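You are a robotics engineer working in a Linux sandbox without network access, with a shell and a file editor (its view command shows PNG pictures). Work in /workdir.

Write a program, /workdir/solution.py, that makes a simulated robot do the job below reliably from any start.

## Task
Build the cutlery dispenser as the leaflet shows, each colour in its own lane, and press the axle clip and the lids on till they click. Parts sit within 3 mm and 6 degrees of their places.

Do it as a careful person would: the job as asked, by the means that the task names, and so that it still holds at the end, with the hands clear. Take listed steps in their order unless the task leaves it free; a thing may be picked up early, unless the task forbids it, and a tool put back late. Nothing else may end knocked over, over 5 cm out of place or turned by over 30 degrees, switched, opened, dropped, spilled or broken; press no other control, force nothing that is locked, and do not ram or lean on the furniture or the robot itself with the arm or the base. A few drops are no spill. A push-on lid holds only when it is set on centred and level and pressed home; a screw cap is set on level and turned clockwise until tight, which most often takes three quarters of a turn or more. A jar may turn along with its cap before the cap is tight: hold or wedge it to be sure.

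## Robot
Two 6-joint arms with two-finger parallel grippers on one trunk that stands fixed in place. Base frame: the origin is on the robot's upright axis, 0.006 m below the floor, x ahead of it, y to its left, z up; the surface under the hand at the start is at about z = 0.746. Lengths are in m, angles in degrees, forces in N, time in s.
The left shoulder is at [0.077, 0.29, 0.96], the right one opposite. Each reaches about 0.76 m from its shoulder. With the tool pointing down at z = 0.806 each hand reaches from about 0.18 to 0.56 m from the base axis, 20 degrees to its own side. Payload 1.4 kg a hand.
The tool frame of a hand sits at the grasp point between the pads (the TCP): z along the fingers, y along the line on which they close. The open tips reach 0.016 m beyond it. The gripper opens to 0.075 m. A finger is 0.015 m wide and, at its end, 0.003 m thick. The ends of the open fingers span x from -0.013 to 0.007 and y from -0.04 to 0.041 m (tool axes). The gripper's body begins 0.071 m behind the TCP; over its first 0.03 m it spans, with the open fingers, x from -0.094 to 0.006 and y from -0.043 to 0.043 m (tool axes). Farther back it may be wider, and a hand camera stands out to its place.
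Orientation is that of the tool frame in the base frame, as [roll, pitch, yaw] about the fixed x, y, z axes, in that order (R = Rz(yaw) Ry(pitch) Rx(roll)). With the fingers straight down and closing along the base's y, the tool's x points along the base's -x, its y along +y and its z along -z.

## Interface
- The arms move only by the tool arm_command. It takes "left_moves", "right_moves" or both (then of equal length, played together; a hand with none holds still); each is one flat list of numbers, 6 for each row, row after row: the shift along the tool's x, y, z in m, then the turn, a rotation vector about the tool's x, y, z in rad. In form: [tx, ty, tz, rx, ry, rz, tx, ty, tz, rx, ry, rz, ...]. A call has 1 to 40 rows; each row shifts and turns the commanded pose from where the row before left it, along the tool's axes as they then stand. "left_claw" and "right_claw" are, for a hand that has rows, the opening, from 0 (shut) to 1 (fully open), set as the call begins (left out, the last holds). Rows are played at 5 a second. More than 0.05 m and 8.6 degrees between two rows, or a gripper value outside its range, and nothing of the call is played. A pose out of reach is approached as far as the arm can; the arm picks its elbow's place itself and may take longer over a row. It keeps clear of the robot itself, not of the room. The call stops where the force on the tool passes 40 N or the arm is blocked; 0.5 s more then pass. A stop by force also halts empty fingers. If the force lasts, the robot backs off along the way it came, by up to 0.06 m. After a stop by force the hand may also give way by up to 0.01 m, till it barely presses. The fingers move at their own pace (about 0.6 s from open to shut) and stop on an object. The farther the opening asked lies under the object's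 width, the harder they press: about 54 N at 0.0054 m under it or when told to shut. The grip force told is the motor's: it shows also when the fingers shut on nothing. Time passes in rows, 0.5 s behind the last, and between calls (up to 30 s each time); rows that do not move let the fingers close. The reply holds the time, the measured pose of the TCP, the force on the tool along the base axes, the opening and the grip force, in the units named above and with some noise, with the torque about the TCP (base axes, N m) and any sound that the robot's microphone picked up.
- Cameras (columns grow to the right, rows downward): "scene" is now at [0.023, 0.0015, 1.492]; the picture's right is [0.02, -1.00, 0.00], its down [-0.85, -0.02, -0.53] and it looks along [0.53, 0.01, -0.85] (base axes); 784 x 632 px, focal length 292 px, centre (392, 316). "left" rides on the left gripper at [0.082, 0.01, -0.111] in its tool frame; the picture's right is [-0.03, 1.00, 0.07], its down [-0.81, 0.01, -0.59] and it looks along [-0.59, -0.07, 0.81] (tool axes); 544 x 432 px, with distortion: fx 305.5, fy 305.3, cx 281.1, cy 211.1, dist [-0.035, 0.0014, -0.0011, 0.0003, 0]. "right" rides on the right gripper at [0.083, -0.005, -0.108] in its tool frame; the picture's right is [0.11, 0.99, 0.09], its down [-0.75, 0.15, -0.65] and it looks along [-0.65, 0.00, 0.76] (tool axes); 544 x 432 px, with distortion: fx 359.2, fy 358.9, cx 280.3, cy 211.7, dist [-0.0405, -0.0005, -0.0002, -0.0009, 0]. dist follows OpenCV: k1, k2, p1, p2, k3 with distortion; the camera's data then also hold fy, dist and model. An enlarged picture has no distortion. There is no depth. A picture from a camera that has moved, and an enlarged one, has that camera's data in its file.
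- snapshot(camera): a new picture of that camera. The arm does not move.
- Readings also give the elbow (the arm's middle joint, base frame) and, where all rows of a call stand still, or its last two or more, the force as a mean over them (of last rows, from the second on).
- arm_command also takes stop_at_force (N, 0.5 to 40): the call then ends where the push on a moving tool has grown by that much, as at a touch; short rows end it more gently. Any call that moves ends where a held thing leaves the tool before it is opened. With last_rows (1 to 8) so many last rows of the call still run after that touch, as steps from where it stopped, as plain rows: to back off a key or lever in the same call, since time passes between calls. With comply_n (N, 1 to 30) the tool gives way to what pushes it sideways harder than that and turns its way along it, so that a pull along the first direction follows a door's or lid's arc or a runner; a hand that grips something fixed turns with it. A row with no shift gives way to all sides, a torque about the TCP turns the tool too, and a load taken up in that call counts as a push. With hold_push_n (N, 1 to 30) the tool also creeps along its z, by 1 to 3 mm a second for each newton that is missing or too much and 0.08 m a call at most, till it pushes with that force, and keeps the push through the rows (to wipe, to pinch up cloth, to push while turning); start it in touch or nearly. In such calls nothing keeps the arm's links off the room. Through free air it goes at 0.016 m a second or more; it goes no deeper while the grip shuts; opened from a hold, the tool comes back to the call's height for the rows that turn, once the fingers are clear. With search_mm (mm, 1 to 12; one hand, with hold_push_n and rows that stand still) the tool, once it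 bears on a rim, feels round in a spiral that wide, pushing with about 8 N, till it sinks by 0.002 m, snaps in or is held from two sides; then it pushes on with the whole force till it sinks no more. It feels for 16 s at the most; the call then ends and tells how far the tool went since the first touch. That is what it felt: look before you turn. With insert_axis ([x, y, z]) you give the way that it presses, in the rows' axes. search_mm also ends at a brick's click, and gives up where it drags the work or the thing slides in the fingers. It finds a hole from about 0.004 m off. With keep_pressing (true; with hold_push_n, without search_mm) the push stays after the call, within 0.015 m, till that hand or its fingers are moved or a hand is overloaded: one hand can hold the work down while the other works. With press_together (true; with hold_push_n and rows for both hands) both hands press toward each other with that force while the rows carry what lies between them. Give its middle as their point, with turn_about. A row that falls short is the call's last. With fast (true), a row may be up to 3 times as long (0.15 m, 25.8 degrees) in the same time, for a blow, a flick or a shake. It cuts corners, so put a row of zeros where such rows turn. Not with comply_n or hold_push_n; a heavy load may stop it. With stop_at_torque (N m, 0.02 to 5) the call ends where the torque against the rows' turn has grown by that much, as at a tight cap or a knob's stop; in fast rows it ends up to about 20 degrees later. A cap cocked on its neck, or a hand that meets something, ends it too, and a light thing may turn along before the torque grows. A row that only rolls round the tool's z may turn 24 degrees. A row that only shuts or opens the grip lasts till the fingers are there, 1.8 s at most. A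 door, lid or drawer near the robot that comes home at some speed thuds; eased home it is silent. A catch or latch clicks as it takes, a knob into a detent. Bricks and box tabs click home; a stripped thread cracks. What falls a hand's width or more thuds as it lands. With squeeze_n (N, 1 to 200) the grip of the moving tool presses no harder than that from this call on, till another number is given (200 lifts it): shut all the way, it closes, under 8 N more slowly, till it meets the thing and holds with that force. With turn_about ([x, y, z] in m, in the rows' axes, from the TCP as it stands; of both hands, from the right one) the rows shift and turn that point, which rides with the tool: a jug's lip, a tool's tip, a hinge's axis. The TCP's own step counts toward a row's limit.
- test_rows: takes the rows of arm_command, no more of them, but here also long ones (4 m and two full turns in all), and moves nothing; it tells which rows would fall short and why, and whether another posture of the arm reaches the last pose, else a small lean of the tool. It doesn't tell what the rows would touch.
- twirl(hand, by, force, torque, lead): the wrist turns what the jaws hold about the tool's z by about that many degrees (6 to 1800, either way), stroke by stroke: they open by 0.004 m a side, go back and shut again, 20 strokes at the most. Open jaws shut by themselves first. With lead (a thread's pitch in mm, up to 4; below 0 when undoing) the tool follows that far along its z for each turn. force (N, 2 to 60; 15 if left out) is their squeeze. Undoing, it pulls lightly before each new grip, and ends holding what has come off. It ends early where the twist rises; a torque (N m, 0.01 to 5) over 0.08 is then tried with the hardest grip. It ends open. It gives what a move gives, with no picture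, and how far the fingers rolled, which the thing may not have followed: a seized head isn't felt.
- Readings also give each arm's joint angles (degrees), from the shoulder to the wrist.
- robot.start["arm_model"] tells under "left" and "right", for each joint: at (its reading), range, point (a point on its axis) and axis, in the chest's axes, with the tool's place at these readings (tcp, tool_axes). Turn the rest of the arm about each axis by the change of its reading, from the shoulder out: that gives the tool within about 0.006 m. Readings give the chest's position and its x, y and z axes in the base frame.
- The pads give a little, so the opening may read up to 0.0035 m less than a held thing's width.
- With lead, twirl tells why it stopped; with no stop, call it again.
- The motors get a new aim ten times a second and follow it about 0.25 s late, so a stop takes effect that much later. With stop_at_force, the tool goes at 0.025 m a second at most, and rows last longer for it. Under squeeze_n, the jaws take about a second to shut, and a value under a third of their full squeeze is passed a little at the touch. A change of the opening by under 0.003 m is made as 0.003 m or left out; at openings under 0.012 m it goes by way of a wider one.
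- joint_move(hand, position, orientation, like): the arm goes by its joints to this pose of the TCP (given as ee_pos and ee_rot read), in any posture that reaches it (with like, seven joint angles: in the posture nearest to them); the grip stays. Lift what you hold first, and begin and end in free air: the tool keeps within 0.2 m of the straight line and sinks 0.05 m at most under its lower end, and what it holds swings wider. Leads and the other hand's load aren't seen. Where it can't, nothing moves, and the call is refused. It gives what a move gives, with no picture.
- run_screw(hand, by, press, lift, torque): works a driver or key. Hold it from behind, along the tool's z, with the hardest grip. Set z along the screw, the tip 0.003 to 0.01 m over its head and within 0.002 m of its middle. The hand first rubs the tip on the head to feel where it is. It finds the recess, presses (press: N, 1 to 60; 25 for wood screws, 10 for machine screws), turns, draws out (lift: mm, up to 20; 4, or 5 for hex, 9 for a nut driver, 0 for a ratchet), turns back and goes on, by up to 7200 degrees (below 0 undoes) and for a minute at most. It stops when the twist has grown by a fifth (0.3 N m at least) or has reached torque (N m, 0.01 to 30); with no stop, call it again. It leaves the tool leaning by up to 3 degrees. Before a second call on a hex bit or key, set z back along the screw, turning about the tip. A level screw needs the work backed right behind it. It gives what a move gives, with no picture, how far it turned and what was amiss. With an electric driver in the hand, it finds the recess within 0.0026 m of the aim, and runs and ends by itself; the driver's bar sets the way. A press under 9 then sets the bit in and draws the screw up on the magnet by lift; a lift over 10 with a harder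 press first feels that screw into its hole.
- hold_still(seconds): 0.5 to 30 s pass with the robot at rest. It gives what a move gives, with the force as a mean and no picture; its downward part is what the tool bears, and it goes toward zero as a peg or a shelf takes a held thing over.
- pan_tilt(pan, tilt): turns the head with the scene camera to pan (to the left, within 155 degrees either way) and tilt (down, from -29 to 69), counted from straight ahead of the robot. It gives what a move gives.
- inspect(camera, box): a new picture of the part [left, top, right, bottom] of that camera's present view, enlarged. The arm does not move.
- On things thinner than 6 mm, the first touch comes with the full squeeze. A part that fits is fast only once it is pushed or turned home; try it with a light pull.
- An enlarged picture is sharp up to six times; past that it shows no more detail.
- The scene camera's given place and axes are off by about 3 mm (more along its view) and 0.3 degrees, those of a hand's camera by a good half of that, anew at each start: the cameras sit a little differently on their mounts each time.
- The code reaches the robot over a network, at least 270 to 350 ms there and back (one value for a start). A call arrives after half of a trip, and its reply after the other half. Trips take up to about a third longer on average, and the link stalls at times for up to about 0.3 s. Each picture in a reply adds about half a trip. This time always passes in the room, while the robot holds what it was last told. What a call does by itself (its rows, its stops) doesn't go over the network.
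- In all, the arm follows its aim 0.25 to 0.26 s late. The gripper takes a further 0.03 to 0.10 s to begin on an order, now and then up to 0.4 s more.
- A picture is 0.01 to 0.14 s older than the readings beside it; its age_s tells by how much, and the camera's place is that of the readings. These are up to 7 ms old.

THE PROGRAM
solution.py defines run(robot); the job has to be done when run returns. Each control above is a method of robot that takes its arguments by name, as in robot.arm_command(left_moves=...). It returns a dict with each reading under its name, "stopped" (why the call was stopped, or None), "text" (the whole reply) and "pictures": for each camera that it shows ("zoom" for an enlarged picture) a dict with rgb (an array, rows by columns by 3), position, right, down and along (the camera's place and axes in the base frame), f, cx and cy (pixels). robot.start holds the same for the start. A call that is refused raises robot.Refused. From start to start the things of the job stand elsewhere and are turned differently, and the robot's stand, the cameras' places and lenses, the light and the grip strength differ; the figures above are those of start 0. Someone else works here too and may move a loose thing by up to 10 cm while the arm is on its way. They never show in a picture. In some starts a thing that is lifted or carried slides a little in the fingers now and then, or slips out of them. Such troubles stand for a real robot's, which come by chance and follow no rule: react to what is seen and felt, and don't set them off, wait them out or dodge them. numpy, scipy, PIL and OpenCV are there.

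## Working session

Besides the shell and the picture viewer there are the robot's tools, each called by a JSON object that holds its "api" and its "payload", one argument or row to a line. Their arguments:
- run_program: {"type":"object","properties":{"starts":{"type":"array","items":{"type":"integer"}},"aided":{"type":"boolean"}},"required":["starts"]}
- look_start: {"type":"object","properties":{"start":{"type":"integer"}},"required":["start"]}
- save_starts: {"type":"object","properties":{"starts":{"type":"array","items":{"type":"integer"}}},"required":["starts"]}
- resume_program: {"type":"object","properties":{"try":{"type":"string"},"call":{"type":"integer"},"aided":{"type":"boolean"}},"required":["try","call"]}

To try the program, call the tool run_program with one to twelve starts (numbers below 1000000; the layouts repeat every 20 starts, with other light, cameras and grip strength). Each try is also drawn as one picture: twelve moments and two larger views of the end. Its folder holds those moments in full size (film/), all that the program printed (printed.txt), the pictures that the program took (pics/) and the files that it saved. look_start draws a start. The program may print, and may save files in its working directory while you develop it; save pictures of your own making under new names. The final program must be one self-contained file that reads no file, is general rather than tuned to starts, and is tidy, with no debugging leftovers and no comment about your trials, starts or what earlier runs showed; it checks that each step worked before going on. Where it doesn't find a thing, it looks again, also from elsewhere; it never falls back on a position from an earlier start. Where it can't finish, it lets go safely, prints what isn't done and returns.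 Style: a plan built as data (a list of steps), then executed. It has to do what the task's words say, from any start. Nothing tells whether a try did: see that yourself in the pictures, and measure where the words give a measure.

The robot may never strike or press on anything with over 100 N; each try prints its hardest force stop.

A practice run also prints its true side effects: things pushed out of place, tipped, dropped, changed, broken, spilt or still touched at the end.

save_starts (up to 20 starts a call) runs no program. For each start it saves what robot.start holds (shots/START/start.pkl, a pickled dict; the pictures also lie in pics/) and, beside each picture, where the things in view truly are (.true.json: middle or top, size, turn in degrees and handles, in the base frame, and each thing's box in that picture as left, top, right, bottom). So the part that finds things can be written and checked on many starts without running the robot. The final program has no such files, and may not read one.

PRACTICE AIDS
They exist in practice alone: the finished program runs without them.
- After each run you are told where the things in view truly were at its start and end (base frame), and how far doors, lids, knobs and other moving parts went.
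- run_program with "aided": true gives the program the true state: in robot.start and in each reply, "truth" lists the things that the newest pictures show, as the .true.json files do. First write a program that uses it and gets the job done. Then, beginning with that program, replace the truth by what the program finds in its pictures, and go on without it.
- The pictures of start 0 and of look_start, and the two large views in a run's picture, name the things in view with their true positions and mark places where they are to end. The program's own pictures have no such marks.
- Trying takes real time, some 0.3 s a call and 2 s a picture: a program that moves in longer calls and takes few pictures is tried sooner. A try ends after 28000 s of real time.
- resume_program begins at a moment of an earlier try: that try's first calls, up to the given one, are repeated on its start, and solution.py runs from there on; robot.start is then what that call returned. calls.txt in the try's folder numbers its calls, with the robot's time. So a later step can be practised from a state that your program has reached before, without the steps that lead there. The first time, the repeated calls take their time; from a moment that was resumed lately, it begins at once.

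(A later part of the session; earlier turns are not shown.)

```bash
cd /workdir && ./st 033 && ./lg 033_start56 440 520 | head -70
```

```text
== 033_start41
 76 tray; 142 lev; 230 lev; 315 lev; 422 axle; 570 clip; 690 mag; 774 mag; 861 mag; 960 lid; 996 HO;1100 lid;1197 lid;1296 SAY The dispenser is built.;1296 end;
== 033_start45
 69 tray; 133 lev; 206 lev; 285 lev; 380 axle; 516 clip; 630 mag; 707 mag; 798 mag; 902 lid; 941 HO;1043 lid;1133 lid;1241 SAY The dispenser is built.;1241 end;
== 033_start46
 71 tray; 142 lev; 225 lev; 307 lev; 389 axle; 523 clip; 594 mag; 667 mag; 745 mag; 832 lid; 869 HO;1004 lid;1113 lid;1225 SAY The dispenser is built.;1225 end;
== 033_start47
 72 tray; 138 lev; 234 lev; 315 lev; 410 axle; 553 clip; 629 mag; 812 mag; 890 mag; 980 lid;1012 HO;1123 lid;1213 lid;1331 SAY The dispenser is built.;1331 end;
== 033_start49
 78 tray; 185 lev; 265 lev; 341 lev; 437 axle; 616 clip; 756 mag; 838 mag; 914 mag;1010 lid;1045 HO;1164 lid;1193 HO;1302 lid;1406 SAY The dispenser is built.;1406 end;
== 033_start51
 73 tray; 145 lev; 230 lev; 317 lev; 408 axle; 539 clip; 612 mag; 698 mag; 774 mag; 878 lid; 919 HO;1028 lid;1127 lid;1225 SAY The dispenser is built.;1225 end;
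== 033_start56
 77 tray; 156 lev; 225 lev; 305 lev; 389 axle; 410 ! the axle is not where it was; 456 ! the fingers missed the axle; 476 ! the axle is not where it was; 516 ! the fingers missed the axle; 544 ! the fingers missed the axle; 573 ! the fingers missed the axle; 582 ! thread the axle; snap on the clip; put in the blue magazine; put in the orange magazine; put in the gre; 582 end;
== 033_start57
 73 tray; 135 lev; 210 lev; 303 lev; 398 axle; 532 ! the axle is not in its place; 550 clip; 656 mag; 693 HO; 815 mag; 906 TEXT ["left hand out of reach, approached as far as the arm can: row 1 (row 1: the arm can't take that po; 909 mag;1084 lid;1121 HO;1246 lid;1274 TEXT ['stopped in row 5 (right hand): the held thing left the tool; the commanded pose is now the measure;1275 ! the right arm was stopped: stopped in row 5 (right hand): the held thing left the tool; the commanded p;1388 lid;1531 SAY The dispenser is built.;1531 end;
 440 mv r 2 F [-3 0 1] 
 440 fit #113 green lid 0.81 (r0.83/82) d0.3 a0.1, blue lid 0.83, clip 0.87
 440 fit #113 axle 0.53 (r0.55/89) d1.0 a0.0
 443 mv r 4 F [0 0 1] 
 443 fit #114 axle 0.49 (r0.49/101) d0.0 a0.0
 445 mv r 2 F [-2 -1 2] 
 447 mv r 2 F [2 0 -2] 
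 448 mv r 2 F [1 0 -1] 
 450 mv r 2 F [1 -1 -1] 
 452 mv r 2 F [2 1 -2] 
 453 mv r 2 F [0 0 3] 
 453 settled 1.53
 453 close_on right axle grip([0 100 -7] z[0 0.57 -0.82] c0.2)
 455 fingers (0, 200) 0.0 43.4
 456 fingers (np.float64(0.017742674749891756),) 0.018 0.0
 456 SAY thread the axle: the fingers missed the axle
 456 recover
 459 mv r 5 T0 F [-1 1 -2] 
 459 thread axle
 459 fetch axle 0.1219
 459 take_stock
 465 mv r 19 F [0 0 -2] 
 465 fit #115 axle 0.21 (s0.08/105) d0.0 a0.0
 465 fit #115 axle 0.69 (s0.80/105) d9.7 a0.3
 465 grasp axle right 0.5 grip([0 100 -7] z[0 0.57 -0.82] c0.2)
 474 mv r 19 F [0 0 1] 
 474 fit #116 green lid 0.80 (r0.82/79) d2.0 a0.3, blue lid 0.80, clip 0.87
 474 fit #116 axle 0.60 (r0.62/86) d8.6 a0.3
 476 mv r 2 F [-3 -1 2] 
 476 fit #117 green lid 0.81 (r0.83/85) d0.5 a0.0, blue lid 0.85
 476 fit #117 axle 0.48 (r0.49/88) d0.0 a0.0
 476 SAY thread the axle: the axle is not where it was
 476 recover
 479 mv r 6 T0 F [0 0 -2] 
 479 thread axle
 479 fetch axle 0.1219
 479 take_stock
 486 mv r 19 F [0 1 -2] 
 486 fit #122 axle 0.61 (s0.76/299) d4.7 a1.0
 486 grasp axle right 0.4 grip([0 100 -7] z[0 0.57 -0.82] c0.2)
 506 mv r 20 F [0 1 2] 
 506 fit #125 green lid 0.81 (r0.83/78) d1.8 a0.3, blue lid 0.86, clip 0.87
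 506 fit #125 axle 0.76 (r0.78/84) d7.7 a0.1
 509 mv r 2 F [-2 -1 1] 
 509 fit #126 green lid 0.84 (r0.83/78) d0.3 a0.0, blue lid 0.87, clip 0.88
 509 fit #126 axle 0.72 (r0.73/88) d0.7 a0.0
 511 mv r 4 F [0 0 2] 
 511 fit #127 axle 0.41 (r0.42/99) d0.0 a0.0
 514 mv r 2 F [0 1 1] 
 514 settled 0.71
 514 close_on right axle grip([0 100 -7] z[0 0.57 -0.82] c0.2)
 515 fingers (0, 200) 0.0 45.8
 516 fingers (np.float64(0.017742776028055823),) 0.018 0.1
 516 SAY thread the axle: the fingers missed the axle
 516 recover
 519 mv r 5 T0 F [-1 1 -1] 
 519 thread axle
 519 fetch axle 0.1219
 519 take_stock
```

```bash
cd /workdir && cat src/g_eyes.py src/d_world.py
```

```text
# ---------------------------------------------------------------- looking

class Eyes:
    """Takes pictures and brings what they show into the world."""

    def __init__(self, robot, world):
        self.robot, self.world = robot, world
        self.whole = {camera: View(camera, picture) for camera, picture in robot.start["pictures"].items()}

    def view(self, camera, points=None):
        """A new picture, enlarged to the neighbourhood of these points if there are any."""
        picture, whole = None, self.whole[camera]
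        if points is not None:
            local = carry(inverse(self.world.frame(f"{camera} camera")), points)
            pixels, border = whole.project(local), 0.018 * whole.focal / np.maximum(local[:, 2:], 0.05)
            low, high = np.maximum((pixels - border).min(0), 0), np.minimum((pixels + border).max(0), whole.size)
            share = max(((high - low) / whole.size).max(), 1 / 6)
            if share < 0.8:
                corner = np.clip((low + high - share * whole.size) / 2, 0, (1 - share) * whole.size)
                part = np.r_[corner, corner + share * whole.size].tolist()
                picture = self.robot.inspect(camera=camera, box=part)["pictures"]["zoom"]
        view = View(camera, picture or self.robot.snapshot(camera=camera)["pictures"][camera])
        self.world.read_view(view)
        return view

    def corners(self, part):
        return carry(self.world.frame(part), part.shape.bounds * self.world.scale)

    def match(self, views, part):
        """How well the part's model fits the pictures, or None if it is out of sight."""
        return self.world.fit(views, [part]).get(part)

    def rematch(self, views, part, sigmas, axes=None):
        """Matches a part that has most likely stayed where it was, but may have moved by that much."""
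        world = self.world
        before = world.value, world.covariance.copy()
        stayed = self.match(views, part)
        if stayed is None:
            return None
        after, (world.value, world.covariance) = (world.value, world.covariance), before
        world.unsettle(part, sigmas, axes)
        moved = self.match(views, part) or 0
        if moved > max(stayed + 0.07, world.GOOD_MATCH):
            return moved
        world.value, world.covariance = after
        return stayed

    def rematch_held(self, views, part):
        """Matches a part that may have slid in the fingers or, if it fits badly, have swung round in them."""
        world, tool = self.world, self.world.frame(self.world.parent[part])
        score = self.rematch(views, part, SLID, tool)
        if score is not None and score < 0.63:
            best, before = (score + 0.1, world.value, world.covariance), (world.value, world.covariance)
            pads = inverse(world.value[part]) @ shift(z=0.008)
            for angle in range(20, 360, 20):
                world.value, world.covariance = before[0].copy(), before[1].copy()
                world.reframe(part, pads @ spin(y=angle) @ inverse(pads))
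                world.unsettle(part, SLID, tool)
                best = max(best, (self.match(views, part) or 0, world.value, world.covariance), key=lambda fit: fit[0])
            score = score if best[1] is before[0] else best[0]
            world.value, world.covariance = best[1:]
        if score is not None and score < 0.47:
            raise Setback(f"the {part} is not in the hand as it was")

    def overview(self):
        """Overlapping pictures of the whole work area."""
        return [self.view("scene", box((0.28, 0.75), (y - 0.27, y + 0.27), (0.74, 0.8))) for y in (0.33, 0, -0.33)]

    def best_find(self, part, views, lyings, sigmas):
        """Seeks a part that lies in one of some ways, and checks the best finds in close-ups."""
        world, checked = self.world, []
        finds = [find for view in views for lying in lyings for find in world.spot(view, part, lying, sigmas)]
        finds.sort(key=lambda find: -find[0])
        for score, frame in finds[:6]:
            fresh = all(gap(frame, known)[0] > 0.008 or frame[2, :3] @ known[2, :3] < 0.99 for _, known, _, _ in checked)
            if score > max(0.4, finds[0][0] - 0.12) and fresh:
                world.place(part, frame, sigmas)
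                view = self.view("scene", self.corners(part)) if views[0].camera == "scene" else views[0]
                checked.append((world.fit([view], [part], keep=False).get(part, 0), frame, sigmas, view))
        world.forget(part)
        return max(checked, key=lambda find: find[0], default=(0, None, None, None))

    def locate(self, part, views):
        """Seeks a part as it was laid out and then, unless that is convincing, as it may have fallen."""
        world, size = self.world, self.world.scale * MM
        table = world.frame("table")[2, 3]
        find = self.best_find(part, views, [shift(z=table + LAID_OUT[part.kind] * size)], FOUND)
        for ground in (5, TOP, DECK + MAGAZINE_HEIGHT)[:3 if part in LIDS else 2]:
            if find[0] < world.SURE_MATCH:
                lyings = [shift(z=table + ground * size - carry(face, part.shape.corners * world.scale)[:, 2].min()) @ face
                          for face in FACES[part.kind]]
                fallen = self.best_find(part, views, lyings, FALLEN)
                find = fallen if fallen[0] > find[0] + 0.06 else find
        score, frame, sigmas, view = find
        if score > world.GOOD_MATCH:
            world.place(part, self.right_way_round(view, frame, sigmas) if part == AXLE else frame, sigmas)
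            self.match([view], part)

    def right_way_round(self, view, frame, sigmas):
        """The axle's frame, turned end for end if the other end looks more like its dark head."""
        world, centre = self.world, shift(*carry(frame, AXLE.shape.middle * self.world.scale))

        def merit(frame):
            world.place(AXLE, frame, sigmas)
            brightness = view.hsv[2][self.patch(view, carry(frame, AXLE.shape.pieces[0] * world.scale))]
            return world.fit([view], [AXLE], keep=False).get(AXLE, 0) - 0.15 * math.log(np.r_[brightness, 60].mean())

        return max((frame, centre @ spin(z=180) @ inverse(centre) @ frame), key=merit)

    def patch(self, view, points):
        """The pixels that lie between some points."""
        pixels = np.rint(view.project(carry(inverse(self.world.frame(f"{view.camera} camera")), points))).astype(np.int32)
        return cv2.fillConvexPoly(np.zeros(view.rgb.shape[:2], np.uint8), cv2.convexHull(pixels), 1) > 0

    def views_of(self, part):
        """New pictures from the cameras that should see a part."""
        world, solids = self.world, self.world.solids()
        return [self.view(camera, None if camera in SIDES else self.corners(part)) for camera, whole in self.whole.items()
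                if len(world.outline(whole, part, solids)) > (8 if camera in SIDES else 3)]

    def lanes(self):
        """Each colour's lane, read from the labels on the stand."""
        world = self.world
        labels = [carry(world.frame(STAND), lane_label(lane) * world.scale * MM) for lane in LANES]
        view = self.view("scene", np.vstack(labels))
        votes = {(colour, lane): view.tint(colour)[self.patch(view, label)].mean()
                 for colour in COLOURS for lane, label in zip(LANES, labels)}
        orders = [dict(zip(order, LANES)) for order in itertools.permutations(COLOURS)]
        return max(orders, key=lambda order: sum(votes[pair] for pair in order.items()))


# ---------------------------------------------------------------- what is known of the scene

def spreads(millimetres, degrees):
    return np.r_[np.broadcast_to(millimetres, 3) * MM, np.broadcast_to(degrees, 3) * DEG]


class Filter:
    """Named values, each a vector or a frame, with one covariance over all of them."""

    def __init__(self):
        self.value, self.slot = {}, {}
        self.covariance = np.zeros((0, 0))

    def reset(self, key, value, sigmas):
        if key not in self.slot:
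            self.slot[key] = len(self.covariance) + np.arange(len(sigmas))
            self.covariance = np.pad(self.covariance, (0, len(sigmas)))
        self.value[key] = value
        self.covariance[self.slot[key]] = self.covariance[:, self.slot[key]] = 0
        self.loosen(key, sigmas)

    def loosen(self, key, sigmas):
        """Adds doubt: one standard deviation for each entry, or a matrix of such columns."""
        root = np.diag(sigmas) if np.ndim(sigmas) == 1 else sigmas
        self.covariance[np.ix_(self.slot[key], self.slot[key])] += root @ root.T

    def redefine(self, key, value, jacobian):
        """Makes a value a function of the present ones."""
        self.value[key] = value
        self.covariance[self.slot[key]] = jacobian @ self.covariance
        self.covariance[:, self.slot[key]] = self.covariance @ jacobian.T

    def picker(self, key):
        rows = np.zeros((len(self.slot[key]), len(self.covariance)))
        rows[np.arange(len(rows)), self.slot[key]] = 1
        return rows

    def stepped(self, values, step):
        return {key: nudged(value, step[self.slot[key]]) if value.ndim == 2 else value + step[self.slot[key]]
                for key, value in values.items()}

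    def observe(self, jacobian, surprise, sigmas):
        shared = jacobian @ self.covariance
        gain = np.linalg.solve(shared @ jacobian.T + np.diag(np.square(sigmas)), shared).T
        self.value = self.stepped(self.value, gain @ surprise)
        self.covariance = self.covariance - gain @ shared


class World(Filter):
    """The frames of hands, cameras and parts. A part's frame is kept relative to what carries it."""

    DRIFT = np.array([0.13, 0.13, 0.18, 0.2, 0.16, 0.14]) * DEG
    BACKLASH = np.array([0.15, 0, 0, 0, 0.06, 0.05]) * DEG
    SAG = np.array([0, 0.5, 0.5, 2, 4, 0]) * DEG
    GOOD_MATCH, SURE_MATCH = 0.5, 0.7

    def __init__(self, start):
        super().__init__()
        self.rng = np.random.default_rng(0)
        self.parent = {"table": None, "scene camera": None}
        self.chain, self.angles, self.opening, self.mount, self.backlash = {}, {}, {}, {}, {}
        self.first_places = {}
        self.reset("scale", np.ones(1), [0.05])
        self.reset("table", shift(z=0.742), spreads((0, 0, 8), (0.15, 0.15, 0)))
        for side in SIDES:
            self._add_arm(side, start)

    def _add_arm(self, side, start):
        chain = self.chain[side] = Chain(start["arm_model"][side], start["chest position"])
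        self.angles[side] = np.radians(start[f"{side}_joint angles"])[JOINTS]
        self.backlash[side] = np.zeros(6)
        self.reset((side, "offsets"), np.zeros(6), np.array([0.6, 0.6, 0.6, 3.5, 1.8, 3]) * DEG)
        self.reset((side, "drift"), np.zeros(6), self.DRIFT)
        self.reset((side, "sag"), self.SAG, self.SAG)
        self.reset((side, "base"), shift(*chain.points[0]), np.zeros(6))
        # The readings are about right at the fingertips, however far the wrist's angles are off.
        at_tips = np.linalg.solve(twists(shift(*chain.home_tool[:3, 3])), chain.screws(chain.HOME))
        at_tips[3:] = at_tips[:, :3] = 0
        self.redefine((side, "base"), self.value[side, "base"], -at_tips @ self.picker((side, "offsets")))
        self.loosen((side, "base"), spreads((4, 6, 3), (0.25, 0.3, 0)))
        self.read_arm(side, start)
        self.mount[side] = inverse(chain.tool(self.angles[side])) @ camera_frame(start["pictures"][side])
        self.parent[f"{side} camera"] = side
        self.reset(f"{side} camera", self.mount[side], spreads((1.7, 1.7, 3), 0.2))

    # ---- readings

    def read_arm(self, side, reply):
        rotation = Rotation.from_euler("xyz", reply[f"{side}_ee_rot"], degrees=True).as_matrix()
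        self.opening[side] = reply[f"{side}_gripper_width"]
        self._read_tool(side, pose(rotation, reply[f"{side}_ee_pos"]), np.radians(reply[f"{side}_joint angles"])[JOINTS])

    def read_view(self, view):
        if view.camera in SIDES:
            self._read_tool(view.camera, view.given @ inverse(self.mount[view.camera]), self.angles[view.camera])
        elif "scene camera" not in self.value:
            self.reset("scene camera", view.given, spreads((3, 3, 5), 0.3))

    def _read_tool(self, side, frame, angles):
        chain, key = self.chain[side], (side, "drift")
        tool = chain.tool(angles)
        weights = 1 / spreads(0.1, 0.05)
        rates = np.linalg.solve(twists(tool), chain.screws(angles)) * weights[:, None]
        angles = angles + np.linalg.solve(rates.T @ rates + np.eye(6) / (0.3 * DEG) ** 2,
                                          rates.T @ (weights * step_between(tool, frame)))
        travel, self.angles[side] = angles - self.angles[side], angles
        self.backlash[side] = np.clip(self.backlash[side] - 0.7 * travel, -self.BACKLASH, self.BACKLASH)
        moved = np.maximum(np.abs(travel) - 0.08 * DEG, 0)
        memory = np.exp(-moved.sum() / (60 * DEG) - np.minimum(moved, self.BACKLASH) / (1.5 * DEG))
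        self.redefine(key, memory * self.value[key], memory[:, None] * self.picker(key))
        self.loosen(key, self.DRIFT * np.sqrt(1 - memory ** 2))

    # ---- frames

    @property
    def scale(self):
        return self.value["scale"][0]

    @property
    def parts(self):
        return [name for name in self.parent if isinstance(name, Part) and self.knows(name)]

    @property
    def laid_out(self):
        return {part: self.frame("table") @ place for part, place in self.first_places.items()}

    def knows(self, name):
        return not isinstance(name, Part) or (name in self.parent and self.knows(self.parent[name]))

    def sized(self, frame):
        """A frame whose position is in the kit's nominal millimetres, in metres."""
        return pose(frame[:3, :3], frame[:3, 3] * self.scale * MM)

    def levers(self, side, angles):
        """The lever on which the hand's weight works at each joint."""
        chain = self.chain[side]
        screws = chain.screws(angles)
        return -(screws[:3].T + np.cross(screws[3:].T, carry(chain.tool(angles), [-0.04, 0, -0.09])))[:, 2]

    def joint_errors(self, side, angles):
        return (self.value[side, "offsets"] + self.value[side, "drift"] + self.backlash[side]
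                + self.value[side, "sag"] * self.levers(side, angles))

    def footing(self, side):
        return self.value[side, "base"] @ shift(*-self.chain[side].points[0])

    def posture(self, side, tools):
        """The readings at which the tool truly is at a frame, or at each of some frames close together."""
        true = self.chain[side].solve(inverse(self.footing(side)) @ tools)
        return true - self.joint_errors(side, np.nan_to_num(true.reshape(-1, 6)[-1]) - self.value[side, "offsets"])

    def links(self, side, angles):
        errors = self.joint_errors(side, np.reshape(angles, (-1, 6))[-1])
        return self.footing(side) @ self.chain[side].links(angles + errors)

    def tool_at(self, side, angles):
        return self.links(side, angles)[..., -1, :, :] @ self.chain[side].home_tool

    def frame(self, name):
        if name in SIDES:
            return self.tool_at(name, self.angles[name])
        if isinstance(name, tuple):
            side, sign = name
            return self.frame(side) @ shift(y=sign * self.opening[side] / 2)
        return np.eye(4) if name is None else self.frame(self.parent[name]) @ self.value[name]

    def jacobian(self, name):
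        """How a frame moves in the base frame with each of the filter's entries."""
        if name is None:
            return np.zeros((6, len(self.covariance)))
        if isinstance(name, tuple):
            return self.jacobian(name[0])
        if name not in SIDES:
            return self.jacobian(self.parent[name]) + twists(self.frame(name)) @ self.picker(name)
        angles = self.angles[name]
        by_joint = twists(self.footing(name)) @ self.chain[name].screws(angles + self.joint_errors(name, angles))
        joints = (self.picker((name, "offsets")) + self.picker((name, "drift"))
                  + self.levers(name, angles)[:, None] * self.picker((name, "sag")))
        return by_joint @ joints + twists(self.value[name, "base"]) @ self.picker((name, "base"))

    def doubt(self, name, relative_to, point=(0, 0, 0)):
        """The standard deviations of a point's place and of the turn, along the other frame's axes."""
        axes = pose(self.frame(relative_to)[:3, :3], carry(self.frame(name), point))
        rates = np.linalg.solve(twists(axes), self.jacobian(name) - self.jacobian(relative_to))
        return np.sqrt(np.abs(np.diag(rates @ self.covariance @ rates.T)))

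    def place(self, part, frame, sigmas):
        self.parent[part] = "table"
        self.reset(part, inverse(self.frame("table")) @ frame, np.zeros(6))
        self.unsettle(part, sigmas)

    def unsettle(self, part, sigmas, axes=None):
        """Adds doubt along and about some axes; if none are given, upright ones through the part's middle."""
        frame = self.frame(part)
        axes = shift(*carry(frame, part.shape.middle * self.scale)) if axes is None else axes
        self.loosen(part, np.linalg.solve(twists(frame), twists(axes)) * sigmas)

    def attach(self, part, carrier):
        frame = self.frame(part)
        self.redefine(part, inverse(self.frame(carrier)) @ frame,
                      np.linalg.solve(twists(frame), self.jacobian(part) - self.jacobian(carrier)))
        self.parent[part] = carrier

    def reframe(self, part, change):
        """Moves a part's frame, as to another one in which it looks the same."""
        self.redefine(part, self.value[part] @ change, twists(inverse(change)) @ self.picker(part))

    def forget(self, part):
        self.parent.pop(part, None)

    def held(self, side):
        return next((part for part in self.parts if self.parent[part] == side), None)

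    # ---- solids

    def enlarged(self, frames):
        return frames * [self.scale, self.scale, self.scale, 1]

    def hand_solids(self, side, tool, opening):
        solids = {(side, sign): (shape, tool @ shift(y=sign * opening / 2)) for sign, shape in FINGERS.items()}
        return {**solids, (side, "palm"): (PALM, tool), f"{side} camera": (CAMERA_CASE, tool @ self.mount[side])}

    def arm_solids(self, side, angles=None, opening=None):
        """The arm's shapes by name, each with its frame in one posture or its frames in many."""
        chain = self.chain[side]
        links = self.links(side, self.angles[side] if angles is None else angles)
        solids = self.hand_solids(side, links[..., -1, :, :] @ chain.home_tool,
                                  self.opening[side] if opening is None else opening)
        for joint, shape in LIMBS.items():
            solids[side, "limb", joint] = shape, links[..., joint, :, :] @ shift(*chain.points[joint])
        return solids

    def solids(self):
        parts = {part: (part.shape, self.enlarged(self.frame(part))) for part in self.parts}
        return {**parts, **self.arm_solids("left"), **self.arm_solids("right")}

    def is_borne(self, part):
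        """Whether the part lies on the table, or else over the stand."""
        corners = carry(self.frame(part), part.shape.corners * self.scale)
        if corners[:, 2].min() < self.frame("table")[2, 3] + 0.03:
            return corners[:, 0].mean() < WORK_AREA[:, 0].max() - 0.07
        if not self.knows(STAND):
            return False
        x, y, _ = carry(inverse(self.frame(STAND)), corners.mean(0)) / self.scale / MM
        return FRONT - 15 < x < POCKET_BACK and abs(y) < SIDE

    def overlaps(self, part):
        inside = carry(self.frame(part), (part.shape.probes + part.shape.middle) / 2 * self.scale)
        return any(known.shape.distance(carry(inverse(self.frame(known)), inside) / self.scale).min() < -4 * MM
                   for known in self.parts if known not in (part, TRAY) and (part != STAND or self.parent[known] == "table"))

    # ---- pictures

    def hidden(self, camera, eye, points, solids):
        """For each point, whether one of the solids lies between it and a camera at that place."""
        covered = np.zeros(len(points), bool)
        for name, (shape, frame) in solids.items():
            if name != f"{camera} camera" and len(points):
                margin = -0.4 if isinstance(name, Part) else 1.0 if shape in FINGERS.values() else 4.0
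                shape, margin = (RAIL, 0) if name == (camera, "palm") else (shape, margin)
                back = np.linalg.inv(frame)
                covered |= shape.hides(carry(back, eye[:3, 3]), carry(back, points), margin * MM)
        return covered

    def outline(self, view, name, solids):
        eye = self.frame(f"{view.camera} camera")
        others = {key: solid for key, solid in solids.items() if key != name}
        hidden = functools.partial(self.hidden, view.camera, eye, solids=others)
        if isinstance(name, Part):
            return Outline(view, eye, name.shape, self.frame(name), self.scale, name.colour, hidden)
        return Outline(view, eye, FINGERS[name[1]], self.frame(name), 1.0, "plain", hidden)

    def _sightings(self, views, names):
        solids, sightings = self.solids(), []
        for view, name in itertools.product(views, names):
            outline = self.outline(view, name, solids)
            if len(outline) >= 12:
                moves = self.jacobian(name) - self.jacobian(f"{view.camera} camera")
                sightings.append(Sighting(name, outline, np.vstack([moves, self.picker("scale") * isinstance(name, Part)])))
        return sightings

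    def fit(self, views, names, keep=True):
        """Lays these things' models on some pictures. Returns, for each that shows, how well it matches."""
        before, size = self.value, len(self.covariance)
        sightings = self._sightings(views, names)
        if not sightings:
            return {}
        variances, axes = np.linalg.eigh(self.covariance)
        step = search(sightings, axes * np.sqrt(np.abs(variances)), self.rng)
        for widths in ((4, 3), (2.5, 1.5), (1, 0.5)):
            self.value, centre = self.stepped(before, step), step
            sightings = self._sightings(views, names)
            for seen in sightings:
                seen.outline.find_edges(int(4 + 2 * widths[0]))
            for width in widths:
                information, pull, votes = np.zeros((size, size)), np.zeros(size), {}
                for seen in sightings:
                    weight, drag, score = seen.outline.evidence(seen.rates @ (step - centre), width)
                    votes[seen.name] = votes.get(seen.name, 0) + math.sqrt(len(seen.outline)) * np.array([score, 1])
                    if score > 0.35:
                        information += seen.rates.T @ weight @ seen.rates
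                        pull += seen.rates.T @ drag
                narrowed = np.linalg.solve(np.eye(size) + self.covariance @ information, self.covariance)
                step = narrowed @ (pull + information @ centre)
        scores = {name: total / count for name, (total, count) in votes.items()}
        self.value = before
        if keep and scores and max(scores.values()) > self.GOOD_MATCH:
            self.value, self.covariance = self.stepped(before, step), (narrowed + narrowed.T) / 2
        return scores

    def share_in_view(self, view, part):
        to_camera = inverse(self.frame(f"{view.camera} camera")) @ self.frame(part)
        return view.shows(view.project(carry(to_camera, part.shape.probes * self.scale))).mean()

    def unclaimed_tint(self, view, part):
        """The part's colour in the picture, less what other known parts account for."""
        tint = view.tint(part.colour).copy()
        if part == TRAY:
            tint *= view.hsv[2] > 0.6 * np.percentile(view.hsv[2], 90)
        to_camera = inverse(self.frame(f"{view.camera} camera"))
        for known in self.parts:
            if known != part and known.colour == part.colour and known != STAND:
                corners = view.project(carry(to_camera @ self.frame(known), known.shape.corners * self.scale))
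                hull = cv2.convexHull(np.rint(corners).astype(np.int32))
                cv2.polylines(cv2.fillConvexPoly(tint, hull, 0), [hull], True, 0, 3)
        return tint

    def spot(self, view, part, lying, sigmas):
        """Seeks a part all over the table. Returns the likely frames, each with how well it matches."""
        finds, eye = [], self.frame(f"{view.camera} camera")
        for frame in scan(view, eye, part, lying, self.scale, self.unclaimed_tint(view, part), self.rng):
            self.place(part, frame, sigmas)
            if self.is_borne(part) and not self.overlaps(part):
                finds.append((self.fit([view], [part], keep=False).get(part, 0) * self.share_in_view(view, part), frame))
        self.forget(part)
        return finds


FOUND = spreads((3, 3, 0.8), (0.4, 0.4, 3))
FALLEN = spreads(5, 4)
NUDGED = spreads((6, 6, 0.3), (0.2, 0.2, 4))
SLID = spreads((5, 0.4, 5), (0.7, 8, 0.7))
```

```bash
cd /workdir && ./lg 033_start56 389 440 'mv ' | head -30; ./lg 033_start56 0 80 'mv ' | grep -E 'axle|calib' | head; ./vw 033_start56 3 544 112 113 114 125 126 127
```

```text
 389 fit #92 stand 0.76 (s0.81/1136 r0.69/150) d0.1 a0.0, green lev 0.87, orange le 0.77
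 389 fit #92 tray 0.83 (s0.88/250 r0.69/35) d0.0 a0.1
 389 fit #92 tray 0.83 (s0.88/271 r0.70/34) d0.4 a0.5
 389 found tray [-0.2 1 -0.7 0.1 0 0.2]
 389 SEATED tray True [-0.2 1 -0.7 0.1 0 0.2] true [-0.5 -0.4 0.4 0 0 0]
 389 confirm green lever
 389 take_stock
 389 fit #95 stand 0.81 (s0.82/1218) d0.1 a0.0, orange le 0.84, blue leve 0.87
 389 fit #95 green lev 0.87 (s0.88/164) d0.1 a0.1
 389 fit #95 green lev 0.88 (s0.88/164) d0.2 a0.3
 389 found green lever [-0.2 0.3 0.3 0 -0.7 0.5]
 389 SEATED green lever True [-0.2 0.3 0.3 0 -0.7 0.5] true [-0.3 -1.1 0.9 0 0 1]
 389 confirm orange lever
 389 take_stock
 389 fit #97 stand 0.76 (s0.78/1479 r0.70/150) d0.1 a0.0, green lev 0.87, blue leve 0.82
 389 fit #97 orange le 0.78 (s0.85/165 r0.59/24) d0.0 a0.0
 389 fit #97 orange le 0.79 (s0.86/165 r0.59/23) d0.3 a0.0
 389 found orange lever [0.1 0.2 0.3 0.2 -0.8 0.3]
 389 SEATED orange lever True [0.1 0.2 0.3 0.2 -0.8 0.3] true [0.2 -0.1 0.9 0 0 1]
 389 confirm blue lever
 389 take_stock
 389 fit #100 stand 0.75 (s0.78/1284 r0.71/150) d0.1 a0.0, green lev 0.87, orange le 0.79
 389 fit #100 blue leve 0.82 (s0.87/165 r0.65/40) d0.0 a0.0
 389 fit #100 blue leve 0.82 (s0.88/165 r0.67/41) d0.3 a0.2
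 389 found blue lever [0 -0.4 0.2 0 -0.7 -0.1]
 389 SEATED blue lever True [0 -0.4 0.2 0 -0.7 -0.1] true [0.9 -1.4 0.9 0 0 0]
 389 CHECKPOINT thread_axle call 202
 389 thread axle
 389 fetch axle 0.1219
 389 take_stock
 5 calibrate left
 56 calibrate right
```

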